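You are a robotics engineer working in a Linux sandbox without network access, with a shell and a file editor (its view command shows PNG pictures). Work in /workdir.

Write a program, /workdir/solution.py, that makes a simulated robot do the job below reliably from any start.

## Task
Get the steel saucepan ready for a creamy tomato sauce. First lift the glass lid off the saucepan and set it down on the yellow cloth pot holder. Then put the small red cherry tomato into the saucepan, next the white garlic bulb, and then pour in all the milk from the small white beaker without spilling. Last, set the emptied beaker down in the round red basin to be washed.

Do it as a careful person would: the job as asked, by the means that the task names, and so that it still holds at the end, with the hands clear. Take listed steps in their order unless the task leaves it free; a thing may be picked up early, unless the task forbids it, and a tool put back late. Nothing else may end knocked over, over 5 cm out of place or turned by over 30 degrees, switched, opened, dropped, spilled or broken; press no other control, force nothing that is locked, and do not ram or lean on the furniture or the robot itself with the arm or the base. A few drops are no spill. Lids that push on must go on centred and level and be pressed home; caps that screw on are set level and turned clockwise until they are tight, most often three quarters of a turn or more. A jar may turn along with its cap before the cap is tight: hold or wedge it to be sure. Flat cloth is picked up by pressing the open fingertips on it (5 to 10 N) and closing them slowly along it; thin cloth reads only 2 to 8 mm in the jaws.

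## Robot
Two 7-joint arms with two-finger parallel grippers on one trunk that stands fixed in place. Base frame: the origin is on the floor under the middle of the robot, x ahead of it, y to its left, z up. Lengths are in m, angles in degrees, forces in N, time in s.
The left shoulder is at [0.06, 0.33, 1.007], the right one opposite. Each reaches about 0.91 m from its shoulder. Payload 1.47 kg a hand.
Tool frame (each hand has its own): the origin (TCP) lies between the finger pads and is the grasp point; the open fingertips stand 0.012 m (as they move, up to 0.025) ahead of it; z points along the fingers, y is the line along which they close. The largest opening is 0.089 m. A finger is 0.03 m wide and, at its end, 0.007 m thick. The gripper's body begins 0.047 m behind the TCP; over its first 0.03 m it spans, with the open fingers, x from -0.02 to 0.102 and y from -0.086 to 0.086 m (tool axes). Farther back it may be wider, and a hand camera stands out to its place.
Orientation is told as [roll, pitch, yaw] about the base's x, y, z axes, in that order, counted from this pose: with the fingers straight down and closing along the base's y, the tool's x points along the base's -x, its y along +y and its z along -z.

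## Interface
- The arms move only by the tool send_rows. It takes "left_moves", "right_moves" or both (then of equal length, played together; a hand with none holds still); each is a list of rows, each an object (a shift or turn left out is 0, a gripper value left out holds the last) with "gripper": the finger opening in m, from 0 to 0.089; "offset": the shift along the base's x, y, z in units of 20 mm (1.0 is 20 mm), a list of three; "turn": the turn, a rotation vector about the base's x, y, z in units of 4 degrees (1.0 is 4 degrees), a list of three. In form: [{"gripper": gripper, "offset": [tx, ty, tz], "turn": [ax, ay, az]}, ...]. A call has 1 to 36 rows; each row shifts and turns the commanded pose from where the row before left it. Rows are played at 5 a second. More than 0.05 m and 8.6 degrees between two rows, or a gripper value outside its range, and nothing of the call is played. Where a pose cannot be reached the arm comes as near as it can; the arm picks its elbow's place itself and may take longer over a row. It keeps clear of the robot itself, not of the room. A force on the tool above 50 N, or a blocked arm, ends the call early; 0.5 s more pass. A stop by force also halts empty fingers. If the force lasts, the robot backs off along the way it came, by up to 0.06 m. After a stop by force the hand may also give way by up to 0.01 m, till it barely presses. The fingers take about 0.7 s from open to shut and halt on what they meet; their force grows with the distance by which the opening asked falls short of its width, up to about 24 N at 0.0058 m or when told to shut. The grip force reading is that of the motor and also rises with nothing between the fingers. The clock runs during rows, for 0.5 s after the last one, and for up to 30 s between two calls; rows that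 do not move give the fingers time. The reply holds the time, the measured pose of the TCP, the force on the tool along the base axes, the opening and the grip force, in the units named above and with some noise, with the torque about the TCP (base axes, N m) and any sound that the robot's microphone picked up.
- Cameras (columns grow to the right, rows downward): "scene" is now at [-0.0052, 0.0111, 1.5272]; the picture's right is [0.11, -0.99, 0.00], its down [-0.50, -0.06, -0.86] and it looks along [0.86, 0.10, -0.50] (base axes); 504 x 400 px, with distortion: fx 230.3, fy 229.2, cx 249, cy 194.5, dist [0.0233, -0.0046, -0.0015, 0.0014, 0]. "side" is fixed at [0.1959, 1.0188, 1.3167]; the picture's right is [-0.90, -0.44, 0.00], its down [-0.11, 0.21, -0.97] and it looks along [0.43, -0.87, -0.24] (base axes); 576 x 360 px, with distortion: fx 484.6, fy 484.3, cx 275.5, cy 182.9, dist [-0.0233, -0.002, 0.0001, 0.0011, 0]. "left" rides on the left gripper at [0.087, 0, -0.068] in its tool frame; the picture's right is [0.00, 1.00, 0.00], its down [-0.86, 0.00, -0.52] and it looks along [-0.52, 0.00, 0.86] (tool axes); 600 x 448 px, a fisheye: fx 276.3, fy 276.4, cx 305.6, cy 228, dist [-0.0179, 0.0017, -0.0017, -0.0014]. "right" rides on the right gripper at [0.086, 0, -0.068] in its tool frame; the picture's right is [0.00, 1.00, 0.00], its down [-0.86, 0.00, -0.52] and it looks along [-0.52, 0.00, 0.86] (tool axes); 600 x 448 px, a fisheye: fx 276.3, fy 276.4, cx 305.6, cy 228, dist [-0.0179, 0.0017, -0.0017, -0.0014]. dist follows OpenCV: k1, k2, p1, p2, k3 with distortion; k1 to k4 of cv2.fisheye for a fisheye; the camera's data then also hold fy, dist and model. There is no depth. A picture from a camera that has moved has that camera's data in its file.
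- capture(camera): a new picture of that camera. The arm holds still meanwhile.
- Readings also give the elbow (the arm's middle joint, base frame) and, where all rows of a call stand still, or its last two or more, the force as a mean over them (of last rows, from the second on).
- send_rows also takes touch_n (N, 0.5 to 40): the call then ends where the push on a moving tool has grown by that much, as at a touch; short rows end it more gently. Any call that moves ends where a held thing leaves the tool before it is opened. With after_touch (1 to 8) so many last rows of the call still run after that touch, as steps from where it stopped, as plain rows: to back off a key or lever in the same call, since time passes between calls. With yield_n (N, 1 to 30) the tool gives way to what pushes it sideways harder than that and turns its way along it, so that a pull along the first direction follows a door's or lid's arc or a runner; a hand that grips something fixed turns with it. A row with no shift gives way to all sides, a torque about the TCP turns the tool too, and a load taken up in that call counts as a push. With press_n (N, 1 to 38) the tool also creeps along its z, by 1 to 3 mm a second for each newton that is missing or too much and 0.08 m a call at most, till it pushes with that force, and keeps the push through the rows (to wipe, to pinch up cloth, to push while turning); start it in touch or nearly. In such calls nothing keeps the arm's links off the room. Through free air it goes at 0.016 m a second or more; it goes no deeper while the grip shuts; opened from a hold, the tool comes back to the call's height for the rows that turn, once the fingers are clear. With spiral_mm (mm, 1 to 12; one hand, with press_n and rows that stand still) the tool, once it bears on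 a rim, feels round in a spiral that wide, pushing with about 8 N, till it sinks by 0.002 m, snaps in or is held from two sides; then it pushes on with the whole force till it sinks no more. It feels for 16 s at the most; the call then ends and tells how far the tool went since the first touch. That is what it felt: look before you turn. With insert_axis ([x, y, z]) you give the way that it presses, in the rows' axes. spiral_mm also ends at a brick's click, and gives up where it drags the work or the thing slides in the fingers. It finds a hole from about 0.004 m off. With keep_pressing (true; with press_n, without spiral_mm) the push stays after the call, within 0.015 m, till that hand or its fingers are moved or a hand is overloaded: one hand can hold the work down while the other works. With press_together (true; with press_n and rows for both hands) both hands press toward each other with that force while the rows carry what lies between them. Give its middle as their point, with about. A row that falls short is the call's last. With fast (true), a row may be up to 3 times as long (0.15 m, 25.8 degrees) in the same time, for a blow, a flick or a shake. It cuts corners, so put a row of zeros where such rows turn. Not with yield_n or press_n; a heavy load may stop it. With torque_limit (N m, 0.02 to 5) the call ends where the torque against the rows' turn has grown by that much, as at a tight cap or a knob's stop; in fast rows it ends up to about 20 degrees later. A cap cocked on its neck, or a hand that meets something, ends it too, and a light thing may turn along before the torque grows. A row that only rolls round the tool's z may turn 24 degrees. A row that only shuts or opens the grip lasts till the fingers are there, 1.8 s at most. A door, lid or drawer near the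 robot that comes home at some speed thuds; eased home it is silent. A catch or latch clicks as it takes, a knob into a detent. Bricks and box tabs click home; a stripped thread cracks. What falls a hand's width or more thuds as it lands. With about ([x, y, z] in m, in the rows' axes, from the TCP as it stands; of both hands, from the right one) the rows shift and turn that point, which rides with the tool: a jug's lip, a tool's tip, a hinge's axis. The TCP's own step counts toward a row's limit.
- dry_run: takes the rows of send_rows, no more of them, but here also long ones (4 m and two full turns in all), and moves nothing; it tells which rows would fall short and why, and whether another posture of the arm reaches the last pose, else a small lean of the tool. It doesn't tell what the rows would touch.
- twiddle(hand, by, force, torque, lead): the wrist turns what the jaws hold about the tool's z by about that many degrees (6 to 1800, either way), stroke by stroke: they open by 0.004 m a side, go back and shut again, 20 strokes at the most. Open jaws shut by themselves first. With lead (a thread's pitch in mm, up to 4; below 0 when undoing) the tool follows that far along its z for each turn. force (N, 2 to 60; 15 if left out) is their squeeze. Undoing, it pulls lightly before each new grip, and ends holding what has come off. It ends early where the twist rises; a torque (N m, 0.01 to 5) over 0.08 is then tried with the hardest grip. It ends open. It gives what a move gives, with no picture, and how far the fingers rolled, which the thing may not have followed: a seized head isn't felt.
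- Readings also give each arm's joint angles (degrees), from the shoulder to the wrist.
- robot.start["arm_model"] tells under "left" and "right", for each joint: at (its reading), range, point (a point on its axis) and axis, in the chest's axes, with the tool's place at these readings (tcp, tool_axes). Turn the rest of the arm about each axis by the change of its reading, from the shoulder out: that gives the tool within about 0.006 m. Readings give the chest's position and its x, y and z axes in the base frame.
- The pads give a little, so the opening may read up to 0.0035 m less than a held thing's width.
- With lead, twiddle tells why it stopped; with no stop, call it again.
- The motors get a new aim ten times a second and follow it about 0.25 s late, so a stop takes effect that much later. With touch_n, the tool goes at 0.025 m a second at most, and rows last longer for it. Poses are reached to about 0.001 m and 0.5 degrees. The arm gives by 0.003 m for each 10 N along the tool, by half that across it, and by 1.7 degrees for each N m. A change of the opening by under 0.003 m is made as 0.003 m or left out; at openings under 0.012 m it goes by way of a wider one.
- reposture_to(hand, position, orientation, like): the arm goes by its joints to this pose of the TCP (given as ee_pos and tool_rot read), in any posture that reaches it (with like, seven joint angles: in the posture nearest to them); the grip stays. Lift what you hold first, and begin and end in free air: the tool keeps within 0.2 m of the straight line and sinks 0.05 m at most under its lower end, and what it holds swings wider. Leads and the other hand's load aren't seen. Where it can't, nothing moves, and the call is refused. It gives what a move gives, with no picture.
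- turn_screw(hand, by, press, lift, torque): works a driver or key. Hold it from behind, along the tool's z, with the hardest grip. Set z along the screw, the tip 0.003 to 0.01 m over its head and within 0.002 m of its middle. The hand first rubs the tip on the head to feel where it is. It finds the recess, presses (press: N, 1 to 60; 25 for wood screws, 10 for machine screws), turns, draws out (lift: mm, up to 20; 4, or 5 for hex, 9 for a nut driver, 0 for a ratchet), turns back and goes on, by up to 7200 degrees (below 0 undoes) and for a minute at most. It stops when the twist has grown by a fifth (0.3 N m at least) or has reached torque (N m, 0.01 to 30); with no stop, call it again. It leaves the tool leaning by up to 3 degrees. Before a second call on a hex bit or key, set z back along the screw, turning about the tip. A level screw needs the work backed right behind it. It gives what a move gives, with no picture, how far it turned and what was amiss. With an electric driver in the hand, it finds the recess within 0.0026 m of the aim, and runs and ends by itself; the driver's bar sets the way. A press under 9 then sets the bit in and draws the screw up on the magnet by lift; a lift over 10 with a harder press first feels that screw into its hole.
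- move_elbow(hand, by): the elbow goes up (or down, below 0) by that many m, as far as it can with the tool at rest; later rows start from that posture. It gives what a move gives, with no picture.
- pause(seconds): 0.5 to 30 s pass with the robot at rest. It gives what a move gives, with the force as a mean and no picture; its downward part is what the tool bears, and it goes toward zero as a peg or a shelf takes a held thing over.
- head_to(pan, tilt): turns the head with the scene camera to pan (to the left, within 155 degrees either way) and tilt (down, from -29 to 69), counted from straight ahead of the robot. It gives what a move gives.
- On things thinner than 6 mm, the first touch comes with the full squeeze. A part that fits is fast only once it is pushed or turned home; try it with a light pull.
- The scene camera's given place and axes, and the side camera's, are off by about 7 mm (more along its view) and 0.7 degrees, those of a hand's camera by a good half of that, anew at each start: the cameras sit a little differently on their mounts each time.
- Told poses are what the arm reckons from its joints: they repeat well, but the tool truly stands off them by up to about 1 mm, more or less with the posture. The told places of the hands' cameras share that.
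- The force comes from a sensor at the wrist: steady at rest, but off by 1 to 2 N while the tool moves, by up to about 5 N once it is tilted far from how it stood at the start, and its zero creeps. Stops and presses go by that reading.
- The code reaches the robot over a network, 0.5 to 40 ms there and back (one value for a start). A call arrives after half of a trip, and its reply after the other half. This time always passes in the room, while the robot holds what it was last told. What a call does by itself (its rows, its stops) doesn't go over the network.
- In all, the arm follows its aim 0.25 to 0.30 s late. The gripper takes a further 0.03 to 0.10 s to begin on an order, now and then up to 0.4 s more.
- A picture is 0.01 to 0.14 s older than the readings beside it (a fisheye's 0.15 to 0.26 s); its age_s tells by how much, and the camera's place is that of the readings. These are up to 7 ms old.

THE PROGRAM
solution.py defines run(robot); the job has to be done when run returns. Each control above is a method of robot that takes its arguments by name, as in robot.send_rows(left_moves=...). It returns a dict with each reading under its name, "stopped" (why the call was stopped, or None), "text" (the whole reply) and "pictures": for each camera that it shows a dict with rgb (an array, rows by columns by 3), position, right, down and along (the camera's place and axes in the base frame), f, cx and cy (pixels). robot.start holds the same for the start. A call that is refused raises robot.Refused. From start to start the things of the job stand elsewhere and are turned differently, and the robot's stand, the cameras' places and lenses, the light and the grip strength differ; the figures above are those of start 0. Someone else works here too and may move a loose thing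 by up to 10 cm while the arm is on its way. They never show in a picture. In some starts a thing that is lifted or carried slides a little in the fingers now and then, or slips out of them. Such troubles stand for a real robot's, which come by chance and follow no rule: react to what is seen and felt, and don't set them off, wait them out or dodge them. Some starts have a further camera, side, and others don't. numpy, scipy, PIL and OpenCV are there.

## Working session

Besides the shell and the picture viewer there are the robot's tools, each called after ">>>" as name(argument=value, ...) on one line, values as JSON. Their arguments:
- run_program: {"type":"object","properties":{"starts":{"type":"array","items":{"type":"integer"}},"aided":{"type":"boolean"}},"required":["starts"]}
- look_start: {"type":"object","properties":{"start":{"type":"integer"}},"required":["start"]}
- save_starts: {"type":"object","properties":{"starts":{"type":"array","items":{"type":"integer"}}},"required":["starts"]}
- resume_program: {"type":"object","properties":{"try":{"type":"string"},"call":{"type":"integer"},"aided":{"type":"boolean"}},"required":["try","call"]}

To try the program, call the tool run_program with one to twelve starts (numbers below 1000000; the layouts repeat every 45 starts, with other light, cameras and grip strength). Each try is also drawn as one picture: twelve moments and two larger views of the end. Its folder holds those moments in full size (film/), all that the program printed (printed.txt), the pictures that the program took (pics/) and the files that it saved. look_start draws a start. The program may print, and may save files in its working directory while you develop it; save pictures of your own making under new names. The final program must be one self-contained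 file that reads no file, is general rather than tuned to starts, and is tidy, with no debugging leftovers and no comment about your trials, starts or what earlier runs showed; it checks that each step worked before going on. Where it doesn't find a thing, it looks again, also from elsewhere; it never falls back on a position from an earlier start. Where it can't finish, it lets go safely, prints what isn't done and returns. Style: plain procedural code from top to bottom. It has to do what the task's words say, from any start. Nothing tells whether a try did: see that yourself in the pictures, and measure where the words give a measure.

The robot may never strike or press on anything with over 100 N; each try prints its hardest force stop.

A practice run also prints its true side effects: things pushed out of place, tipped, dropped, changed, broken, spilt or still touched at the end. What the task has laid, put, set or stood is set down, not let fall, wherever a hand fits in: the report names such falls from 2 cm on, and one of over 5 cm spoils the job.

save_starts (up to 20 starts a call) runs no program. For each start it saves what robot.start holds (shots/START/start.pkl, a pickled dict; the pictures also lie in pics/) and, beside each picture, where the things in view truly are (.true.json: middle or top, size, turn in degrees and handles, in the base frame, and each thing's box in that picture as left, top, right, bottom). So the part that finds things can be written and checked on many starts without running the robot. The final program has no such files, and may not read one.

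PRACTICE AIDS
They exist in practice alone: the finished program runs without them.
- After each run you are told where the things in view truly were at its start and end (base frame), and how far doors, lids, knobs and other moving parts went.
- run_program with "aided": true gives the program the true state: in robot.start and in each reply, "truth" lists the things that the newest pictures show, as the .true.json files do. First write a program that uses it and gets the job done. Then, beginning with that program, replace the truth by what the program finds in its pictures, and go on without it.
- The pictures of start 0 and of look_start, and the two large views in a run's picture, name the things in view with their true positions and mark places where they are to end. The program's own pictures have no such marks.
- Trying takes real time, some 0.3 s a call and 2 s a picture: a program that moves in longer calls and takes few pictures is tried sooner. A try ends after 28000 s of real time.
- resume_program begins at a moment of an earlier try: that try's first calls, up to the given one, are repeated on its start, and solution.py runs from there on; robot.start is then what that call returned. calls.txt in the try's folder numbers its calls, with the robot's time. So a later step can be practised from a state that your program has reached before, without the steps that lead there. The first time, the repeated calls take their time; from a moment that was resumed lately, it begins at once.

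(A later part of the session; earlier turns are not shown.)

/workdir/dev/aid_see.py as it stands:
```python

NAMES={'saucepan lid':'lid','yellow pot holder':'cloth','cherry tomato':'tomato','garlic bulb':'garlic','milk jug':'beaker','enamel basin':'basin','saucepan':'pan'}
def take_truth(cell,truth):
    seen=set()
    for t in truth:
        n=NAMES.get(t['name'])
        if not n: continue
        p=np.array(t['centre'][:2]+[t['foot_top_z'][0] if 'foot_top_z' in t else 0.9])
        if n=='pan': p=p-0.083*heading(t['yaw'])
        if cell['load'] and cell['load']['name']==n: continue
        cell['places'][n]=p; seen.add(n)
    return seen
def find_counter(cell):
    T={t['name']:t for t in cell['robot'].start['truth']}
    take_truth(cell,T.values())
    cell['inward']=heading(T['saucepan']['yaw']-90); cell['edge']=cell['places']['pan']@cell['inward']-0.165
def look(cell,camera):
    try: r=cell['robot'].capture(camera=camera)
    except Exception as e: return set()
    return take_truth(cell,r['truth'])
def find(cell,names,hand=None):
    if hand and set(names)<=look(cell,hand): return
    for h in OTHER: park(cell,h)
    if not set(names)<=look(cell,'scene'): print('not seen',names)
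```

```bash
cd /workdir && cat dev/p5_job.py; cat dev/build.sh dev/log_tail.py
```

```text
# ---------------------------------------------------------------- handling things

def is_empty(cell, hand):
    return cell["now"][hand + "_grip_force"] < 1.2 or width(cell, hand) < 0.004


def close_on(cell, hand, name):
    """Shut the fingers on a thing, on the soft tomato only until they bear lightly; tell whether they hold it."""
    for opening in (0.0262, 0.0252, 0.024, 0.022) if name == "tomato" else (0.0,):
        set_opening(cell, hand, GRIP[name]["width"] + 0.007)
        play(cell, hand, [{"gripper": opening}] + [{}] * 4)
        if cell["now"][hand + "_grip_force"] > 3.2:
            break
    return not is_empty(cell, hand) and abs(width(cell, hand) - GRIP[name]["width"]) < 0.008


def back_off(cell, hand, distance=0.05):
    """Draw the open hand back along its fingers, then up to where it overlooks the things."""
    pose = tool_pose(cell, hand)
    if pose[0][2] < COUNTER + 0.155:
        if distance:
            pose = shifted(pose, -distance * pose[1][:, 2])
            move(cell, hand, pose, pace=0.6)
        move(cell, hand, shifted(pose, UP * max(0.03, COUNTER + 0.16 - pose[0][2])))


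def let_go(cell, height):
    """Open the fingers, note the load's place at this height above the counter, and clear the hand away."""
    load, cell["load"] = cell["load"], None
    name, hand = load["name"], load["hand"]
    cell["places"][name] = foot_of(load, tool_pose(cell, hand)) * (1, 1, 0) + UP * (COUNTER + height)
    cell["doubts"][name] = np.inf
    in_pan = not load["side"] and lies_in(cell, name, "pan")
    set_opening(cell, hand, min(OPEN, GRIP[name]["width"] + (0.009 if in_pan else 0.025)))
    back_off(cell, hand, 0.0 if in_pan else 0.05)


def check_hold(cell):
    """Raise Setback if the load has left the fingers."""
    load = cell["load"]
    if is_empty(cell, load["hand"]):
        let_go(cell, 0.0)
        raise Setback(f"the {load['name']} slipped out")


def check_seat(cell, view):
    """Note how far the beaker has slid down in the fingers; raise Setback if that is too far to pour."""
    load = cell["load"]
    foot = foot_of(load, tool_pose(cell, load["hand"])) + load["slide"] * UP
    score, place = held_beaker(view, foot)
    if score > 0.5 and foot[2] - place[2] < 0.016:
        load.update(load_of("beaker", load["hand"], load["pitch"], load["side"], max(0.0, foot[2] - place[2])))
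    else:
        load["slack"] = 0.045
        if not cell["poured"]:
            raise Setback("the beaker sits badly in the fingers")


def carry(cell, route, pace=0.6, **options):
    """Follow a route with the load; tell whether it got through."""
    for pose in route:
        arrived = move(cell, cell["load"]["hand"], pose, pace, **options)
        check_hold(cell)
        if not arrived:
            return False
    return True


def reach_for(cell, name, grip):
    """Bring the open fingers around a thing, looking before each leg of the way."""
    hand, place, balls = grip[0], cell["places"][name], tool_balls(GRIP[name]["opening"])
    route = plan_pick(cell, name, place, *grip)[1]
    bring(cell, hand, route[0])
    set_opening(cell, hand, GRIP[name]["opening"])
    for pose, touch in (route[1], 8), (route[2], 5), (route[2], 5):
        seen = name in look(cell, hand) or is_hidden(cell, hand, name)
        pose = shifted(pose, cell["places"][name] - place)
        if not seen or np.linalg.norm(cell["places"][name] - place) > 0.02:
            trouble = f"the {name} is not where it was"
        elif min(gap_to_things(cell, placed(balls, blend(tool_pose(cell, hand), pose, share)), [name])
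                 for share in (0.25, 0.5, 0.75, 1.0)) < 0:
            trouble = f"something stands in the way to the {name}"
        elif not move(cell, hand, pose, 0.6, touch_n=touch):
            trouble = f"the hand met something on its way to the {name}"
        else:
            continue
        back_off(cell, hand)
        raise Setback(trouble)


def pick_up(cell, name, grip):
    """Grip a thing, weigh it and lift it clear of the others."""
    hand = grip[0]
    reach_for(cell, name, grip)
    tare = weigh(cell, hand)
    if not close_on(cell, hand, name):
        set_opening(cell, hand, GRIP[name]["opening"])
        back_off(cell, hand)
        raise Setback(f"the fingers missed the {name}")
    load = cell["load"] = load_of(name, *grip)
    carry(cell, [shifted(tool_pose(cell, hand), FIRST_LIFT * UP)], pace=0.4)
    load["weight"] = weigh(cell, hand) - tare
    route = plan_lift(cell, load, joint_angles(cell, hand))[1]
    if route is None or not carry(cell, route):
        raise Setback(f"the {name} cannot be lifted there")
    if name == "beaker":
        check_seat(cell, hand_view(cell, hand))


def come_to(cell, goal, plan, last):
    """Carry the load along plan(joints), all but its `last` poses, until the goal is seen where it was planned for.

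    Return those last poses."""
    load = cell["load"]
    hand = load["hand"]
    for _ in range(4):
        place, slide = cell["places"][goal], load["slide"]
        route = plan(joint_angles(cell, hand))[1]
        if route is None or not carry(cell, route[:-last]):
            break
        view = hand_view(cell, hand)
        if load["name"] == "beaker":
            check_seat(cell, view)
        if goal not in look(cell, hand, view=view):
            raise Setback(f"the {goal} is not where it was")
        shift = cell["places"][goal] - place
        if np.linalg.norm(shift) < 0.012 and abs(load["slide"] - slide) < 0.005:
            return [shifted(pose, shift) for pose in route[-last:]]
    raise Setback(f"the {load['name']} cannot be brought to the {goal}")


def set_down(cell, route, goal):
    """Lower the load along a route until it is felt to stand, and let go."""
    load = cell["load"]
    name, hand = load["name"], load["hand"]
    if not carry(cell, route[:-1]):
        raise Setback(f"the hand did not get through with the {name}")
    touched = not carry(cell, route[-1:], pace=0.5, touch_n=5) or creep(cell, hand, -UP * (LAST_BIT + 0.018), 3)
    check_hold(cell)
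    if not touched or tool_pose(cell, hand)[0][2] > route[-1][0][2] + 0.008 + load["slack"]:
        carry(cell, route[-2:-1])
        raise Setback(f"the {name} did not come to stand on the {goal}")
    let_go(cell, FLOOR[goal])


def put_aside(cell, spot):
    """Set the load down on the counter, at `spot` or else on a bare spot near it."""
    load = cell["load"]
    spots = sorted(free_spots(cell, load["name"]), key=lambda pair: pair[0] + apart(pair[1], spot) / 0.1)
    for place in [spot] + [place for _, place in spots[:20]]:
        route = plan_place(cell, load, "counter", place, joint_angles(cell, load["hand"]))[1]
        try:
            if route:
                set_down(cell, route, "counter")
        except Setback as setback:
            print(f"Trying again: {setback}.")
        if not cell["load"]:
            return
    raise Stuck(f"there is no room to set the {load['name']} down")


def pour(cell):
    """Empty the held beaker into the pan; tip it a second time if it still weighs too much."""
    load = cell["load"]
    hand = load["hand"]
    route = come_to(cell, "pan", functools.partial(plan_pour, cell, load), POUR_POSES)
    upright, before = tool_pose(cell, hand), weigh(cell, hand)
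    poses = [blend(a, b, share) for a, b in zip(route, route[1:]) for share in np.arange(5) / 5] + route[-1:]
    for _ in range(2):
        tipped = carry(cell, route[:1]) and play(cell, hand, rows_through(poses) + [{}] * 15)
        cell["poured"] |= tipped
        check_hold(cell)
        reached = int(np.argmin([steps_between(pose, tool_pose(cell, hand), 0.002, 0.5) for pose in poses]))
        play(cell, hand, rows_through([tool_pose(cell, hand)] + poses[reached::-2]))
        carry(cell, [upright])
        if tipped and load["weight"] - before + weigh(cell, hand) < 0.9:
            return
    if not cell["poured"]:
        raise Setback("the beaker could not be tipped all the way")


# ---------------------------------------------------------------- the job

def lies_in(cell, name, goal):
    room = {"cloth": 0.03, "pan": 0.075, "basin": 0.06}[goal]
    return apart(cell["places"][name], cell["places"][goal]) < room


def transfer(cell, name, goal):
    """Take a thing to its goal, the beaker by way of the pan, until a picture shows it there."""
    failed = []
    for _ in range(10):
        grip, spot = plan_transfer(cell, name, goal, failed)
        in_doubt = [name]
        try:
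            pick_up(cell, name, grip)
            if spot is not None:
                put_aside(cell, spot)
            else:
                if name == "beaker" and not cell["poured"]:
                    pour(cell)
                set_down(cell, come_to(cell, goal, lambda joints: plan_place(
                    cell, cell["load"], goal, cell["places"][goal], joints), 2), goal)
        except Setback as setback:
            print(f"Trying again: {setback}.")
            failed.append(grip)
            if cell["load"]:
                put_aside(cell, cell["places"][name])
                in_doubt += [goal, "pan"]
        find(cell, in_doubt, grip[0])
        if lies_in(cell, name, goal) and (name != "beaker" or cell["poured"]):
            return
    raise Stuck(f"the {name} does not get to the {goal}")


def run(robot):
    cell = dict(robot=robot, now=robot.start, arms={hand: read_arm(robot.start, hand) for hand in OTHER},
                cameras=dict.fromkeys(OTHER, (0.5, np.zeros(3))), places={}, doubts=dict.fromkeys(THINGS, np.inf),
                parked=set(), load=None, poured=False)
    steps = list(STEPS)
    try:
        find_counter(cell)
        for hand in OTHER:
            park(cell, hand)
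        find(cell, THINGS)
        while steps:
            transfer(cell, *steps[0])
            steps.pop(0)
    except (Stuck, robot.Refused) as trouble:
        undone = [f"the {name} to the {goal}" for name, goal in steps] + ([] if cell["poured"] else ["the milk"])
        print(f"Giving up: {trouble}. Not done: {', '.join(undone)}.")
    try:
        if cell["load"]:
            put_aside(cell, cell["places"][cell["load"]["name"]])
        for hand in OTHER:
            park(cell, hand)
    except (Stuck, robot.Refused) as trouble:
        print(f"The hands are not cleared away: {trouble}.")
#!/bin/bash
# build.sh [aid] [log]
cd /workdir; see=dev/p3_see.py; tail=""
for a in "$@"; do [ $a = aid ] && see=dev/aid_see.py; [ $a = log ] && tail=dev/log_tail.py; done
cat dev/p1_head.py dev/p2_arm.py $see dev/p4_plan.py dev/p5_job.py $tail > solution.py
python3 -m py_compile solution.py && wc -l solution.py


def _log(*a):
    with open('log.txt','a') as f: print(*a,file=f)
class _Spy:
    def __init__(s,r): s.r=r; s.start=r.start; s.Refused=r.Refused; s.n=0; s.T={}
    def __getattr__(s,name):
        f=getattr(s.r,name)
        def g(**k):
            s.n+=1
            r=f(**k)
            h=k.get('hand') or ('left' if 'left_moves' in k else 'right' if 'right_moves' in k else getattr(s,'h','left')); s.h=h
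            if name=='capture':
                _log(s.n,'capture',k['camera'])
                if 'truth' in r:
                    import json; s.T[s.n]=dict(camera=k['camera'],truth=r['truth'],pos=r['pictures'][k['camera']]['position'].tolist(),now={a:b for a,b in s.last.items() if a.split('_')[0] in('left','right') and '_' in a}); json.dump(s.T,open('truths.json','w'))
            elif name=='dry_run': _log(s.n,'dry',r['text'][:200])
            else:
                s.last=r
                extra=[l for l in r['text'].split('\n') if not any(l.startswith(a) for a in ('clock','left','right','chest','head'))]
                rows=k.get(h+'_moves',[])
                _log(s.n,name[:6],h[0],len(rows),{a:b for a,b in k.items() if a in('touch_n',)},'t',r['clock'],r[h+'_ee_pos'],r[h+'_tool_rot'],'w',r[h+'_width'],r[h+'_grip_force'],'F',r[h+'_force'],r[h+'_moment'],'q',[round(a) for a in r[h+'_joint angles']],r['stopped'] or '',extra or '')
            return r
        return g
_run=run
def run(robot):
    s=_Spy(robot); s.last=robot.start
    _run(s)

_look=look; _search=search; _scores={}
def search(cell,view,name,anywhere):
    r=_search(cell,view,name,anywhere); _scores[name]=r[0]; return r
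def look(cell,hand,lost=(),view=None):
    _scores.clear(); seen=_look(cell,hand,lost,view)
    _log('   look',hand,sorted(lost),'cam %.2f'%cell['cameras'][hand][0],' | '.join('%s %.2f%s'%(n,s,np.round(cell['places'][n],3).tolist() if n in seen else '') for n,s in _scores.items() if s>.3))
    return seen
_held=held_beaker
def held_beaker(view,foot):
    r=_held(view,foot); _log('   seat %.2f'%r[0],np.round((r[1]-foot)*1e3)); return r
_pt=plan_transfer
def plan_transfer(cell,*a):
    r=_pt(cell,*a); _log('   plan',a,r,'edge %.3f az %.1f'%(cell['edge'],bearing(cell['inward']))); return r
def print(*a,**k):
    import builtins; builtins.print(*a,**k)
    if 'file' not in k: _log('   PRINT',*a)
```

```bash
cd /workdir && ls runs | tail -15 && cat runs/014_start48/log.txt | cut -c1-330 | tail -32; cat dev/planbench.py; nproc
```

```text
013_start70
013_start72
013_start84
014_start47
014_start48
014_start50
014_start52
014_start63
014_start67
014_start72
014_start74
014_start78
014_start81
014_start86
014_start89
31 send_r r 20 {'touch_n': 3} t 70.1 [0.71, -0.2422, 0.9729] [0.4, 59.4, 157.7] w 0.0406 27.4 F [0.2, -1.0, -1.4] [0.05, -0.11, 0.16] q [70, 35, -69, 114, -60, 4, 101] stopped in row 10 (right hand): the force on the tool changed by as much as was asked; the commanded pose now lies on the row's line, as far along as the tool got
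32 send_r r 5 {} t 72.3 [0.7089, -0.2421, 0.9727] [0.4, 59.4, 157.7] w 0.0646 0.1 F [-0.4, -0.9, -0.1] [0.07, -0.03, 0.11] q [70, 35, -70, 114, -60, 4, 101]  
33 send_r r 5 {} t 73.9 [0.6696, -0.2246, 0.9972] [0.4, 59.4, 157.7] w 0.0646 0.1 F [-0.4, -1.1, -0.6] [0.05, -0.09, 0.14] q [84, 27, -78, 121, -64, 10, 102]  
34 send_r r 4 {} t 75.2 [0.6695, -0.2258, 1.0605] [0.3, 59.4, 157.7] w 0.0646 0.0 F [-0.4, -0.8, -0.3] [0.05, -0.05, 0.11] q [92, 15, -82, 118, -62, 21, 91]  
35 capture right
   look right [] cam 0.91 lid 1.23[0.715, -0.244, 0.91] | cloth 1.70[0.724, -0.25, 0.9]
   plan ('tomato', 'pan', []) (('left', 76, 0), None) edge 0.509 az -0.4
36 repost r 0 {} t 80.4 [0.6217, -0.4789, 1.028] [4.6, 41.8, 137.8] w 0.0646 0.0 F [-0.5, -2.3, 0.3] [0.25, -0.01, 0.16] q [55, 2, -64, 119, -46, 35, 68]  
37 repost r 0 {} t 82.7 [0.4834, -0.6342, 1.0552] [2.2, 27.8, 122.6] w 0.0646 0.0 F [-0.4, -0.5, 0.0] [0.07, -0.04, 0.04] q [11, -12, -40, 120, -30, 48, 45]  
38 repost r 0 {} t 84.2 [0.3205, -0.6811, 1.1206] [-1.8, 21.0, 115.3] w 0.0646 0.1 F [-0.2, -0.6, 0.2] [0.09, 0.0, 0.01] q [-26, -26, -20, 122, -15, 63, 23]  
39 repost r 0 {} t 86.6 [0.2013, -0.6388, 1.1765] [-0.2, 19.9, 114.6] w 0.0646 0.1 F [-0.3, -0.2, 0.1] [0.03, -0.03, 0.01] q [-66, -40, 0, 123, 0, 77, 0]  
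40 repost l 0 {} t 88.3 [0.4827, 0.537, 1.1994] [0.1, 17.9, -153.8] w 0.089 0.1 F [0.3, -0.2, 0.5] [0.03, 0.07, 0.02] q [-25, -13, -1, 98, 0, 77, 0]  
41 repost l 0 {} t 90.5 [0.6483, 0.2064, 1.1594] [-0.1, 16.0, 168.0] w 0.089 0.0 F [0.2, 0.2, 0.2] [-0.01, 0.04, -0.02] q [11, 14, 1, 73, 0, 77, 0]  
42 repost l 0 {} t 92.2 [0.5108, -0.2114, 1.0594] [-0.1, 14.2, 129.9] w 0.089 0.1 F [0.4, 0.2, 0.1] [-0.03, 0.06, -0.02] q [50, 40, 1, 49, 0, 77, 0]  
43 send_r l 5 {} t 95.2 [0.5114, -0.2123, 1.0597] [-0.1, 14.2, 129.9] w 0.0547 0.1 F [0.2, 0.0, 0.2] [0.01, 0.03, -0.02] q [50, 40, 1, 48, 0, 77, 0]  
44 capture left
   look left [] cam 0.90 lid 1.08[0.715, -0.244, 0.91] | cloth 1.51[0.724, -0.25, 0.9] | tomato 1.10[0.545, -0.262, 0.9] | garlic 0.39
45 send_r l 9 {'touch_n': 8} t 100.6 [0.5352, -0.25, 0.9781] [0.1, 13.7, 129.9] w 0.0547 0.1 F [0.2, 0.6, 0.0] [-0.07, 0.03, -0.02] q [50, 58, 1, 31, -1, 77, 1]  
46 capture left
   look left [] cam 0.90 lid 1.05[0.715, -0.244, 0.91] | cloth 1.47[0.724, -0.25, 0.9] | tomato 1.07[0.544, -0.262, 0.9]
47 send_r l 5 {'touch_n': 5} t 104.0 [0.5414, -0.2581, 0.928] [0.1, 13.7, 129.4] w 0.0547 0.0 F [0.5, 0.2, 0.3] [-0.01, 0.07, -0.02] q [50, 59, 1, 37, -1, 70, 0]  
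48 capture left
   look left [] cam 0.90 tomato 0.99[0.545, -0.261, 0.9]
49 send_r l 2 {'touch_n': 5} t 105.5 [0.5425, -0.2578, 0.9291] [-0.1, 14.4, 129.9] w 0.0547 0.1 F [0.2, 0.4, 0.6] [-0.03, 0.03, -0.03] q [50, 58, 1, 40, -1, 68, 1]  
50 pause l 0 {} t 107.1 [0.5426, -0.2578, 0.9292] [-0.1, 14.5, 129.9] w 0.0547 0.1 F [0.2, 0.3, 0.7] [-0.01, 0.04, -0.03] q [50, 58, 1, 40, -1, 68, 1]  
51 send_r l 4 {} t 108.6 [0.5426, -0.2578, 0.9292] [-0.1, 14.5, 129.9] w 0.0349 0.1 F [0.3, 0.6, 0.6] [-0.05, 0.05, -0.04] q [50, 58, 1, 40, -1, 68, 1]  
52 send_r l 5 {} t 110.4 [0.5426, -0.2578, 0.9293] [-0.1, 14.5, 129.9] w 0.0282 4.0 F [0.0, 0.4, 0.7] [-0.03, 0.01, -0.02] q [50, 58, 1, 40, -1, 68, 1]  
53 send_r l 4 {} t 111.9 [0.5423, -0.2581, 0.9549] [-0.1, 14.5, 129.9] w 0.0282 3.7 F [0.2, -0.1, 0.5] [0.03, 0.04, -0.01] q [50, 60, 1, 31, -1, 74, 1]  
54 pause l 0 {} t 113.5 [0.5424, -0.2575, 0.9544] [-0.1, 14.4, 129.9] w 0.0282 3.8 F [0.1, 0.3, 0.2] [-0.02, 0.02, -0.01] q [50, 60, 1, 31, -1, 74, 1]  
   PRINT Trying again: the tomato cannot be lifted there.
   PRINT Giving up: there is no room to set the tomato down. Not done: the tomato to the pan, the garlic to the pan, the beaker to the basin, the milk.
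   PRINT The hands are not cleared away: there is no room to set the tomato down.
import sys,json,glob,pickle,time,numpy as np
src=''.join(open('dev/'+f).read() for f in ['p1_head.py','p2_arm.py','p4_plan.py']); exec(src)
N={'saucepan lid':'lid','yellow pot holder':'cloth','cherry tomato':'tomato','garlic bulb':'garlic','milk jug':'beaker','enamel basin':'basin'}
def mkcell(s):
    T={}
    for f in glob.glob(f'shots/{s}/pics/*.true.json'):
        for t in json.load(open(f))['things']: T[t['name']]=t
    st=pickle.load(open(f'shots/{s}/start.pkl','rb'))
    P={N[n]:np.array(t['centre'][:2]+[0.9]) for n,t in T.items() if n in N}
    P['pan']=P['lid'].copy(); P['lid'][2]=0.986
    inw=heading(T['saucepan']['yaw']-90)
    return dict(arms={h:read_arm(st,h) for h in OTHER},places=P,inward=inw,edge=P['pan']@inw-0.170,now=st,poured=False)
def disturb(c,n,rng):
    P=c['places']; R={'lid':.09,'pan':.09,'basin':.13,'cloth':.1,'beaker':.04,'garlic':.03,'tomato':.015}
    for _ in range(100):
        d=heading(rng.uniform(0,360))*rng.uniform(.05,.1); q=P[n]+d
        if inset(c,q)>min(R[n],.08)+.005 and all(apart(q,P[o])>R[n]+R[o]+.005 for o in P if o!=n and apart(P[o],P[n])>.02):
            for o in [o for o in P if apart(P[o],P[n])<.02]: P[o]=P[o]+d
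            return '%s%s'%(n,np.round(d[:2],2))
if __name__=='__main__':
  for s in (map(int,sys.argv[1:]) if sys.argv[1:] else range(45)):
    c=mkcell(s%45);P=c['places'];t=time.time();o=[]
    if s>=45:
        rng=np.random.default_rng(s); o.append(str(disturb(c,rng.choice(['tomato','garlic','beaker','beaker','basin','cloth','pan']),rng)))
    for n,g in [('lid','cloth'),('tomato','pan'),('garlic','pan'),('beaker','basin')]:
      for k in range(4):
        try: grip,spot=plan_transfer(c,n,g)
        except Stuck as e: o.append('STUCK '+n); break
        h,p,side=grip
        c1,rt=plan_pick(c,n,P[n],*grip); l=load_of(n,*grip); arm=c['arms'][h]
        q=posture(arm,rt[0]); sg=[]
        def follow(q,rt):
            for a,b in zip([forward(arm,q)[0]]+rt,rt):
                m=steps_between(a,b,.02,10)
                for i in range(1,m+1):
                    q=inverse(arm,q,blend(a,b,i/m)); (tcp,_),pts,ax=forward(arm,q); sg.append(np.linalg.svd(np.vstack([np.cross(ax,tcp-pts).T/0.3,ax.T]))[1][-1])
            return q
        q=follow(q,rt+[shifted(rt[-1],.025*UP)]); txt='%s %s%d%s %.0f'%(n[:3],h[0],p,' +-'[side].strip(),c1)
        c1,rt=plan_lift(c,l,q)
        if not rt: o.append(txt+' NOLIFT'); break
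        q=follow(q,rt); txt+='/%.0f'%c1
        if n=='beaker' and not c['poured'] and spot is None:
            c3,rt=plan_pour(c,l,q); txt+=' pour %.0f'%c3
            if rt: q=follow(q,rt+rt[::-1]); c['poured']=True; txt+=' s%.0f'%(100*min(sg))
        c2,rt=plan_place(c,l,g if spot is None else 'counter',P[g] if spot is None else spot,q); txt+=' %s %.0f'%('>' if spot is None else 'RELAY',c2)
        if rt is None: o.append(txt+' NOROUTE'); break
        follow(q,rt); txt+=' s%.0f'%(100*min(sg))
        if n=='beaker': txt+=' g%.0f'%(1e3*gap_to_things(c,placed(l['balls'],shifted(rt[-1],-UP*LAST_BIT)),[n]))
        P[n]=foot_of(l,rt[-1])-UP*LAST_BIT; o.append(txt)
        if spot is None: break
    print(s,' | '.join(o),'%.0fs'%(time.time()-t),flush=True)
2
```

```bash
cd /workdir && ls -t /tmp/*.txt /tmp/*.log 2>/dev/null | head; for f in $(ls -t /tmp/*.txt | head -2); do echo $f; sort -n $f | cut -c1-200; done
```

```text
/tmp/pb.txt
/tmp/b1.txt
/tmp/b0.txt
/tmp/p1.txt
/tmp/p0.txt
/tmp/pb.txt
26 lid l45+ 0/1 > 0 s29 | tom l90 0/0 > 4 s26 | gar l83 0/0 > 6 s42 | bea l39+ 1/0 pour 0 s39 > 1 s24 g16 26s
27 lid r45+ 0/1 > 0 s24 | tom r90 0/0 > 4 s27 | gar r83 0/0 > 6 s29 | bea r39- 0/0 pour 0 s24 > 1 s24 g16 26s
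28 lid r31- 1/2 > 1 s19 | tom l76 1/2 > 4 s19 | gar l83 0/1 > 6 s20 | bea l39- 0/0 pour 0 s24 > 1 s24 g16 41s
29 lid r38- 1/2 > 0 s21 | tom r90 0/0 RELAY 0 s28 | tom l83 0/1 > 4 s21 | gar r83 0/0 RELAY 0 s36 | gar l83 0/1 > 6 s19 | bea l39+ 0/0 pour 0 s24 > 2 s24 g17 103s
30 lid r31- 1/2 > 1 s19 | tom l76 4/5 > 4 s13 | gar l83 0/0 > 6 s21 | bea l39+ 0/0 pour 0 s23 > 1 s23 g18 129s
31 lid r31- 1/2 > 1 s19 | tom r90 0/0 RELAY 1 s23 | tom l83 0/0 > 4 s22 | gar l83 0/0 > 6 s21 | bea l39+ 0/0 pour 0 s23 > 2 s18 g9 182s
32 lid r45- 0/1 > 0 s23 | tom l76 5/6 > 4 s11 | gar l83 0/1 > 6 s16 | bea r39- 0/0 pour 0 s25 > 1 s25 g16 36s
33 lid r45+ 0/1 > 0 s23 | tom r90 1/0 RELAY 0 s30 | tom l83 0/1 > 4 s20 | gar l69 2/3 > 6 s15 | bea r39+ 0/0 pour 0 s26 > 2 s23 g16 51s
34 lid r45- 0/1 > 0 s22 | tom r90 0/0 RELAY 0 s34 | tom l76 1/2 > 4 s19 | gar l83 0/0 > 6 s16 | bea r39- 0/0 pour 0 s26 > 1 s26 g16 44s
35 lid r38+ 1/2 > 0 s21 | tom r90 0/0 RELAY 0 s34 | tom l76 2/3 > 4 s16 | gar l83 0/0 > 6 s19 | bea l39+ 0/0 pour 0 s24 > 2 s24 g17 48s
36 lid r31+ 1/2 > 1 s18 | tom l83 0/0 > 4 s21 | gar l76 0/1 > 6 s20 | bea l39+ 0/0 pour 0 s24 > 2 s21 g16 37s
37 lid r38- 1/2 > 0 s21 | tom l83 2/1 > 4 s19 | gar r83 0/0 RELAY 0 s22 | gar l83 0/0 > 6 s19 | bea r39- 0/0 pour 1 s23 > 2 s22 g18 45s
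38 lid r38+ 1/2 > 0 s21 | tom l76 3/4 > 4 s14 | gar r83 0/0 RELAY 0 s33 | gar l83 0/1 > 6 s19 | bea r39+ 0/0 pour 1 s23 > 2 s22 g17 36s
39 lid r45+ 0/1 > 0 s22 | tom r90 0/0 RELAY 3 s24 | tom l83 3/2 > 4 s17 | gar l83 0/1 > 6 s16 | bea r39+ 0/0 pour 0 s26 > 1 s26 g16 40s
40 lid r45- 0/1 > 0 s22 | tom l76 0/1 > 4 s20 | gar l76 0/0 > 6 s16 | bea r39- 0/0 pour 0 s26 > 2 s24 g17 14s
41 lid r31+ 1/2 > 1 s17 | tom l76 3/4 > 4 s14 | gar l83 1/1 > 6 s15 | bea r39+ 0/0 pour 3 s20 > 3 s19 g9 33s
42 lid r38- 1/2 > 0 s21 | tom r90 0/0 RELAY 0 s24 | tom l90 0/0 > 4 s20 | gar l83 0/0 > 6 s19 | bea r39- 0/1 pour 1 s22 > 3 s19 g16 47s
43 lid r31- 1/2 > 1 s18 | tom r90 0/0 RELAY 0 s26 | tom l83 0/1 > 4 s21 | gar l69 0/1 > 6 s15 | bea l39+ 0/0 pour 0 s25 > 4 s14 g9 51s
44 lid l45+ 0/1 > 0 s29 | tom l90 0/0 > 4 s27 | gar l83 0/0 > 6 s42 | bea l39+ 1/0 pour 0 s36 > 1 s24 g16 32s
/tmp/b1.txt
1 lid r31+ 1/2 > 1 s18 | tom r90 0/0 RELAY 0 s22 | tom l83 0/0 > 4 s20 | gar l69 1/2 > 6 s20 | bea l39+ 0/0 pour 0 s23 > 2 s23 g16 47s
3 lid r31- 1/2 > 1 s19 | tom r90 0/0 RELAY 0 s28 | tom l76 0/0 > 4 s23 | gar l83 1/0 > 6 s21 | bea l39- 0/0 pour 0 s23 > 1 s23 g16 49s
5 lid r38+ 1/2 > 0 s21 | tom l90 3/0 > 4 s21 | gar l83 0/0 > 6 s19 | bea r39- 0/0 pour 1 s23 > 2 s21 g18 25s
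7 lid r38+ 1/2 > 0 s21 | tom r90 0/0 RELAY 1 s24 | tom l90 1/0 > 4 s24 | gar l83 0/0 > 6 s19 | bea r39- 0/0 pour 1 s23 > 1 s23 g18 60s
9 lid r38- 1/2 > 0 s21 | tom l76 0/1 > 4 s21 | gar l69 0/1 > 6 s19 | bea l39+ 0/0 pour 0 s24 > 2 s22 g18 24s
11 lid r38+ 1/2 > 0 s21 | tom l90 0/0 > 4 s24 | gar l69 4/5 > 6 s13 | bea r39+ 0/0 pour 1 s23 > 2 s23 g17 24s
13 lid r38- 1/2 > 0 s21 | tom l76 2/3 > 4 s16 | gar l83 0/1 > 6 s19 | bea r39+ 0/0 pour 1 s23 > 1 s23 g16 24s
15 lid r31+ 1/2 > 1 s18 | tom r90 0/0 RELAY 1 s22 | tom l83 0/0 > 4 s21 | gar l83 0/1 > 6 s19 | bea l39+ 0/0 pour 0 s24 > 2 s23 g17 62s
17 lid r38- 1/2 > 0 s21 | tom l83 0/1 > 4 s21 | gar l69 3/4 > 6 s14 | bea l39+ 0/0 pour 0 s24 > 2 s22 g18 20s
19 lid r38+ 1/2 > 0 s21 | tom r90 0/0 RELAY 2 s24 | tom l83 2/1 > 4 s18 | gar l83 0/1 > 6 s19 | bea r39- 0/0 pour 1 s23 > 1 s23 g16 57s
21 lid r38- 1/2 > 0 s21 | tom r90 0/0 RELAY 0 s29 | tom l76 0/1 > 4 s20 | gar l83 0/0 > 6 s19 | bea r39+ 0/0 pour 1 s23 > 1 s23 g16 46s
23 lid r31- 1/2 > 1 s19 | tom l76 0/0 > 4 s20 | gar l83 0/0 > 6 s21 | bea l39+ 0/0 pour 0 s24 > 2 s24 g17 33s
25 lid r38+ 1/1 > 0 s22 | tom r90 0/0 RELAY 2 s18 | tom l76 2/1 > 4 s27 | gar l76 2/1 > 7 s11 | bea r39+ 0/0 pour 1 s21 > 2 s21 g16 26s
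27 lid r45+ 0/1 > 0 s24 | tom r90 0/0 > 4 s27 | gar r83 0/0 > 6 s29 | bea r39- 0/0 pour 0 s23 > 1 s23 g16 32s
29 lid r38- 1/2 > 0 s21 | tom r90 0/0 RELAY 0 s28 | tom l83 0/0 > 4 s23 | gar r83 0/0 RELAY 0 s35 | gar l83 0/1 > 6 s19 | bea r39+ 0/0 pour 1 s23 > 1 s23 g16 55s
31 lid r31- 1/2 > 1 s19 | tom r90 0/0 RELAY 0 s22 | tom l83 0/0 > 4 s21 | gar l83 0/0 > 6 s21 | bea l39+ 0/0 pour 0 s23 > 2 s19 g9 50s
33 lid r45+ 0/1 > 0 s23 | tom r90 1/0 RELAY 0 s30 | tom l83 0/1 > 4 s19 | gar l69 2/3 > 6 s15 | bea r39+ 0/0 pour 0 s26 > 2 s23 g16 34s
35 lid r38+ 1/2 > 0 s21 | tom r90 0/0 RELAY 0 s31 | tom l76 3/3 > 4 s15 | gar l83 0/0 > 6 s19 | bea l39+ 0/0 pour 0 s24 > 2 s22 g18 48s
37 lid r38- 1/2 > 0 s21 | tom l83 2/1 > 4 s19 | gar r83 0/0 RELAY 0 s21 | gar l83 0/0 > 6 s19 | bea r39- 0/0 pour 1 s23 > 1 s23 g18 39s
39 lid r45+ 0/1 > 0 s22 | tom r90 0/0 RELAY 3 s22 | tom l83 2/2 > 4 s19 | gar l83 0/1 > 6 s16 | bea r39+ 0/0 pour 0 s26 > 1 s26 g16 44s
41 lid r31+ 1/2 > 1 s17 | tom l76 3/4 > 4 s14 | gar l83 1/1 > 6 s15 | bea r39+ 0/0 pour 3 s20 > 3 s17 g9 27s
43 lid r31- 1/2 > 1 s18 | tom r90 0/0 RELAY 0 s22 | tom l83 0/1 > 4 s21 | gar l69 0/1 > 6 s15 | bea l39+ 0/0 pour 0 s25 > 3 s17 g9 42s
```

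```bash
cd /workdir && for s in 74 47 72 67; do echo == $s; grep -v "^   look\|repost\|capture" runs/014_start$s/log.txt | grep -n "PRINT\|seat\|plan\|pause" | cut -c1-200; done; ls runs/014_start74 runs/014_start74/film
```

```text
== 74
3:   plan ('lid', 'cloth', []) (('right', 38, -1), None) edge 0.510 az -0.2
8:24 pause r 0 {} t 46.2 [0.6747, 0.2167, 1.0492] [0.1, 52.0, -158.7] w 0.0748 0.0 F [-0.1, -0.7, -0.6] [0.07, -0.08, 0.07] q [49, 44, -9, 63, -29, 28, 44]  
12:28 pause r 0 {} t 53.0 [0.6743, 0.2172, 1.0741] [0.0, 52.0, -158.7] w 0.0408 22.5 F [-0.1, -0.4, -2.9] [0.01, 0.02, 0.05] q [49, 44, -7, 60, -28, 31, 42]  
21:   plan ('tomato', 'pan', []) (('right', 90, 0), array([ 0.55405657, -0.1119661 ,  0.9       ])) edge 0.510 az -0.2
26:48 pause r 0 {} t 118.3 [0.6358, -0.4092, 0.9264] [-0.2, 0.1, -158.6] w 0.0548 0.1 F [-0.2, 0.3, -0.2] [-0.05, -0.03, 0.0] q [-7, 23, -2, 93, 1, 64, -30]  
30:52 pause r 0 {} t 124.7 [0.6356, -0.4091, 0.9515] [-0.2, 0.1, -158.6] w 0.0283 3.8 F [0.3, 0.2, 0.0] [-0.03, 0.04, 0.0] q [-7, 22, -2, 90, 1, 67, -30]  
39:   plan ('tomato', 'pan', []) (('left', 83, 0), None) edge 0.510 az -0.2
44:74 pause l 0 {} t 175.8 [0.5489, -0.1132, 0.9276] [0.1, 7.0, 137.8] w 0.0548 0.0 F [-0.2, -0.1, -0.4] [0.01, -0.04, -0.01] q [42, 34, 1, 78, 0, 61, 0]  
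48:78 pause l 0 {} t 182.2 [0.5489, -0.1126, 0.9527] [0.1, 7.0, 137.8] w 0.0283 3.8 F [0.0, -0.5, -0.8] [0.06, -0.02, -0.01] q [41, 33, 1, 75, -1, 64, 0]  
56:   plan ('garlic', 'pan', []) (('right', 83, 0), array([ 0.55403056, -0.11846731,  0.9       ])) edge 0.510 az -0.2
61:99 pause r 0 {} t 245.7 [0.5483, -0.2945, 0.9337] [0.0, 6.9, -175.3] w 0.0816 0.1 F [0.4, -0.2, -0.3] [0.03, 0.04, 0.01] q [5, 1, 0, 123, 0, 49, -1]  
65:103 pause r 0 {} t 252.1 [0.5475, -0.2946, 0.9586] [0.0, 6.9, -175.3] w 0.0571 22.6 F [0.2, 0.1, -0.6] [-0.01, 0.02, -0.01] q [5, -1, 0, 121, 0, 53, -1]  
74:   plan ('garlic', 'pan', []) (('left', 83, 0), None) edge 0.510 az -0.2
79:125 pause l 0 {} t 303.2 [0.5563, -0.123, 0.9336] [0.2, 6.8, 137.6] w 0.0816 0.0 F [-0.4, -0.1, -0.6] [0.01, -0.06, -0.01] q [42, 37, 1, 72, 0, 64, 0]  
83:129 pause l 0 {} t 309.5 [0.5562, -0.1228, 0.9586] [0.2, 6.8, 137.6] w 0.0544 22.3 F [-0.4, -0.3, -0.6] [0.04, -0.06, -0.01] q [42, 36, 1, 69, 0, 68, 0]  
91:   plan ('beaker', 'basin', []) (('right', 39, 1), None) edge 0.510 az -0.2
96:151 pause r 0 {} t 362.3 [0.5442, 0.0018, 0.9588] [0.4, 51.0, -115.5] w 0.0888 0.1 F [0.1, -0.9, 0.5] [0.02, 0.0, 0.05] q [42, 6, -11, 124, 84, 27, -105]  
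100:155 pause r 0 {} t 368.3 [0.5441, 0.0018, 0.9837] [0.4, 51.0, -115.4] w 0.0732 23.4 F [-0.3, -0.7, -1.5] [0.01, -0.04, -0.01] q [42, 4, -12, 124, 78, 27, -99]  
102:   seat 0.74 [ -2.  -1. -15.]
104:   seat 0.62 [ -2.  -2. -13.]
105:160 pause r 0 {} t 377.6 [0.5801, 0.1817, 1.1192] [0.1, 51.4, -108.7] w 0.0732 22.4 F [0.1, -0.8, -1.3] [0.0, 0.0, 0.04] q [47, 22, -9, 84, 48, 38, -61]  
113:168 pause r 0 {} t 411.5 [0.5805, 0.1825, 1.1191] [-0.1, 51.2, -109.1] w 0.0732 23.5 F [0.0, -0.7, -0.1] [0.03, -0.03, 0.02] q [46, 22, -8, 83, 47, 37, -60]  
115:   seat 0.70 [ -2.  -1. -15.]
== 47
3:   plan ('lid', 'cloth', []) (('right', 45, 1), None) edge 0.508 az 0.5
8:24 pause r 0 {} t 45.5 [0.6809, 0.1649, 1.0501] [-0.2, 44.9, -110.8] w 0.0747 0.2 F [0.6, 0.1, 0.1] [-0.03, 0.06, 0.06] q [28, 43, 9, 60, 28, 44, -51]  
12:28 pause r 0 {} t 51.8 [0.6815, 0.1652, 1.0751] [-0.3, 44.9, -111.3] w 0.0407 22.3 F [0.2, 0.1, -2.6] [-0.07, 0.04, 0.01] q [29, 43, 8, 55, 27, 47, -48]  
21:   plan ('tomato', 'pan', []) (('right', 90, 0), array([ 0.63357107, -0.05145676,  0.9       ])) edge 0.508 az 0.5
26:47 pause r 0 {} t 119.8 [0.5864, -0.2255, 0.9266] [-0.1, 0.2, -168.7] w 0.0547 0.0 F [0.2, 0.1, 0.2] [-0.02, 0.02, 0.0] q [12, 14, -1, 106, 0, 60, 0]  
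30:51 pause r 0 {} t 126.0 [0.586, -0.2257, 0.9515] [-0.1, 0.2, -168.7] w 0.0276 2.8 F [0.0, 0.0, -0.1] [-0.01, -0.01, 0.0] q [12, 13, -1, 103, 0, 64, 0]  
39:   plan ('tomato', 'pan', []) (('left', 83, 0), None) edge 0.508 az 0.5
44:72 pause l 0 {} t 176.5 [0.6327, -0.0504, 0.9282] [-0.1, 7.0, 146.2] w 0.0547 0.1 F [0.1, 0.1, -0.2] [-0.01, 0.04, 0.01] q [34, 41, 0, 66, 0, 65, 0]  
50:78 pause l 0 {} t 185.6 [0.6329, -0.0505, 0.9528] [-0.1, 7.0, 146.2] w 0.0271 5.4 F [0.0, 0.5, -0.2] [-0.08, 0.01, 0.0] q [33, 41, 0, 63, 0, 69, 0]  
58:   plan ('garlic', 'pan', []) (('left', 76, 0), None) edge 0.508 az 0.5
63:96 pause l 0 {} t 225.5 [0.5848, -0.1342, 0.934] [-0.1, 14.0, 139.2] w 0.0817 0.1 F [0.0, 0.4, -0.1] [-0.06, 0.0, 0.0] q [41, 37, 1, 74, -1, 55, 2]  
67:100 pause l 0 {} t 231.8 [0.5852, -0.1341, 0.9594] [-0.1, 14.0, 139.2] w 0.0545 22.9 F [0.0, 0.5, -0.9] [-0.09, 0.0, -0.01] q [41, 37, 2, 71, -1, 58, 2]  
75:   plan ('beaker', 'basin', []) (('right', 39, 1), None) edge 0.508 az 0.5
80:121 pause r 0 {} t 281.9 [0.567, 0.0128, 0.9586] [-0.1, 51.1, -115.7] w 0.0888 0.0 F [0.2, -0.3, 0.1] [0.0, 0.02, 0.04] q [38, 11, -8, 119, 82, 28, -103]  
84:125 pause r 0 {} t 287.8 [0.5666, 0.0126, 0.9827] [-0.2, 51.1, -115.7] w 0.0715 23.0 F [0.1, -0.3, -2.3] [0.06, -0.01, 0.03] q [38, 8, -8, 119, 76, 28, -97]  
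86:   seat 0.77 [ 1. -0.  0.]
88:   seat 0.77 [ 1. -0.  1.]
89:130 pause r 0 {} t 296.1 [0.5777, 0.1373, 1.1053] [0.2, 51.0, -111.5] w 0.0715 23.0 F [0.2, -0.2, -1.7] [-0.02, 0.02, 0.02] q [42, 16, -4, 94, 49, 33, -63]  
97:138 pause r 0 {} t 329.9 [0.578, 0.1373, 1.1046] [0.5, 50.8, -111.3] w 0.0704 18.8 F [0.3, -0.3, -0.3] [0.02, 0.03, 0.05] q [44, 16, -6, 94, 49, 33, -63]  
105:146 pause r 0 {} t 363.4 [0.5781, 0.1378, 1.105] [0.0, 51.0, -111.7] w 0.0704 18.5 F [0.0, -0.1, -0.2] [-0.02, 0.0, 0.01] q [44, 16, -8, 94, 50, 34, -64]  
107:   seat 0.75 [3. 2. 5.]
== 72
3:   plan ('lid', 'cloth', []) (('right', 45, 1), None) edge 0.510 az -45.1
8:37 pause r 0 {} t 62.0 [0.6324, -0.3291, 1.0507] [0.0, 44.9, -149.5] w 0.0749 0.1 F [0.2, -0.5, 0.9] [-0.02, 0.1, 0.06] q [5, -4, -10, 122, 49, 32, -71]  
12:41 pause r 0 {} t 68.9 [0.633, -0.3289, 1.0753] [-0.1, 44.9, -149.6] w 0.041 28.1 F [0.1, -0.3, -2.7] [-0.01, 0.07, 0.02] q [4, -5, -10, 120, 45, 35, -67]  
21:   plan ('tomato', 'pan', []) (('right', 90, 0), None) edge 0.510 az -45.1
26:61 pause r 0 {} t 114.7 [0.1806, -0.6067, 0.9258] [0.0, -0.1, 113.7] w 0.055 0.1 F [-0.2, -0.2, 0.1] [0.03, -0.02, -0.01] q [-65, -31, -2, 152, -1, 59, 1]  
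30:65 pause r 0 {} t 121.0 [0.1804, -0.6069, 0.9506] [0.0, 0.0, 113.6] w 0.0285 4.7 F [0.0, 0.2, -0.1] [-0.03, 0.01, 0.0] q [-66, -33, 0, 150, 0, 63, 0]  
38:   plan ('garlic', 'pan', []) (('right', 83, 0), None) edge 0.510 az -45.1
43:84 pause r 0 {} t 167.9 [0.3654, -0.4025, 0.9345] [1.7, 6.8, -178.6] w 0.0815 0.0 F [-0.1, -0.1, 0.1] [0.0, 0.0, 0.0] q [-12, -35, -1, 156, -1, 53, -14]  
47:88 pause r 0 {} t 174.4 [0.3648, -0.4028, 0.9587] [1.7, 6.8, -178.6] w 0.0542 28.1 F [0.0, -0.1, -0.7] [0.0, 0.0, 0.0] q [-12, -37, -1, 153, -1, 57, -14]  
59:   plan ('beaker', 'basin', []) (('right', 39, -1), None) edge 0.510 az -45.1
64:122 pause r 0 {} t 261.4 [0.4402, -0.3562, 0.9585] [0.1, 51.0, 135.2] w 0.0889 0.0 F [-0.1, -0.5, 0.1] [0.0, -0.01, 0.08] q [-12, -35, 23, 161, -58, 32, 101]  
68:126 pause r 0 {} t 267.6 [0.4404, -0.3564, 0.9832] [0.1, 51.0, 135.3] w 0.0737 28.0 F [-0.3, -0.8, -1.5] [0.07, 0.02, 0.13] q [-9, -37, 20, 160, -54, 35, 95]  
70:   seat 0.78 [ 1. -1. -1.]
72:   seat 0.76 [ 0. -1. -1.]
73:131 pause r 0 {} t 276.0 [0.5383, -0.3673, 1.1062] [0.0, 50.9, 150.3] w 0.0737 28.2 F [-0.5, -0.8, -1.4] [0.07, -0.01, 0.15] q [-4, -27, 5, 139, -46, 30, 64]  
81:139 pause r 0 {} t 310.2 [0.539, -0.367, 1.1058] [0.3, 50.8, 150.5] w 0.0737 26.7 F [0.2, -0.6, -0.1] [0.01, 0.04, 0.09] q [-4, -27, 5, 139, -46, 30, 64]  
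83:   seat 0.77 [ 0.  0. -1.]
== 67
6:   plan ('lid', 'cloth', []) (('right', 38, -1), None) edge 0.508 az -0.1
11:43 pause r 0 {} t 77.2 [0.6745, 0.2178, 1.0494] [0.3, 51.9, -158.0] w 0.0749 0.0 F [-1.4, -1.1, -2.0] [0.2, -0.33, 0.08] q [49, 44, -8, 62, -29, 28, 44]  
15:47 pause r 0 {} t 83.5 [0.6745, 0.2182, 1.0741] [0.4, 51.9, -157.9] w 0.0409 23.5 F [-1.1, -1.0, -4.8] [0.18, -0.28, 0.06] q [48, 44, -6, 59, -28, 31, 41]  
24:   plan ('tomato', 'pan', []) (('left', 76, 0), None) edge 0.508 az -0.1
29:71 pause l 0 {} t 137.2 [0.6133, -0.1286, 0.929] [0.3, 13.7, 140.1] w 0.0548 0.1 F [0.2, 0.0, 0.9] [0.02, 0.05, 0.0] q [39, 43, 1, 66, 0, 58, 0]  
33:75 pause l 0 {} t 143.5 [0.6137, -0.1285, 0.9544] [0.3, 13.7, 140.1] w 0.0284 3.6 F [0.5, 0.0, 0.7] [0.02, 0.09, -0.01] q [39, 42, 1, 63, 0, 61, 0]  
41:   plan ('garlic', 'pan', []) (('right', 83, 0), array([ 0.61271112, -0.06536328,  0.9       ])) edge 0.508 az -0.1
46:96 pause r 0 {} t 203.9 [0.6805, -0.1537, 0.9341] [5.0, 4.9, -119.3] w 0.0818 0.0 F [-0.3, 0.1, -0.4] [-0.03, -0.05, 0.0] q [15, 30, 1, 83, -1, 60, -44]  
50:100 pause r 0 {} t 210.2 [0.6809, -0.1536, 0.9585] [5.0, 4.9, -119.3] w 0.0548 23.8 F [-0.1, 0.2, -0.7] [-0.03, -0.01, 0.02] q [15, 30, 1, 80, -1, 64, -44]  
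59:   plan ('garlic', 'pan', []) (('left', 83, 0), None) edge 0.508 az -0.1
64:122 pause l 0 {} t 260.4 [0.6124, -0.0684, 0.933] [-0.3, 7.4, 144.2] w 0.0815 0.0 F [0.2, 0.0, 0.9] [0.01, 0.04, 0.0] q [35, 39, 1, 70, -1, 64, 0]  
68:126 pause l 0 {} t 266.6 [0.6122, -0.0686, 0.9585] [-0.3, 7.4, 144.2] w 0.0581 23.8 F [0.1, 0.1, 0.6] [0.0, 0.03, 0.0] q [35, 38, 1, 66, -1, 68, 0]  
76:   plan ('beaker', 'basin', []) (('right', 35, 1), None) edge 0.508 az -0.1
81:148 pause r 0 {} t 318.0 [0.5665, 0.0543, 0.958] [0.2, 55.0, -112.6] w 0.0884 0.0 F [-1.3, 0.1, -2.8] [0.31, -0.24, -0.16] q [38, 15, -6, 115, 89, 28, -110]  
85:152 pause r 0 {} t 324.0 [0.5661, 0.0539, 0.9821] [0.2, 55.0, -112.6] w 0.0729 23.7 F [-1.5, -0.1, -4.5] [0.31, -0.25, -0.18] q [38, 12, -6, 115, 84, 29, -104]  
87:   seat 0.73 [-1.  0.  0.]
89:   seat 0.77 [-1.  0.  0.]
90:157 pause r 0 {} t 332.7 [0.5793, 0.1832, 1.1042] [0.5, 55.3, -108.3] w 0.0729 23.6 F [-1.7, -0.1, -4.5] [0.31, -0.24, -0.19] q [47, 21, -7, 88, 57, 33, -70]  
98:165 pause r 0 {} t 366.8 [0.5793, 0.1832, 1.1038] [0.4, 55.1, -108.5] w 0.0729 22.7 F [-1.5, -0.6, -3.0] [0.38, -0.22, -0.16] q [45, 21, -5, 88, 56, 32, -69]  
100:   seat 0.73 [-1.  1. -0.]
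runs/014_start74:
calls.txt
film
film.png
log.txt
pics
printed.txt
solution.py
truths.json

runs/014_start74/film:
00_0s.png
01_22s.png
02_46s.png
03_70s.png
04_112s.png
05_133s.png
06_173s.png
07_203s.png
08_252s.png
09_300s.png
10_387s.png
11_438s.png
```

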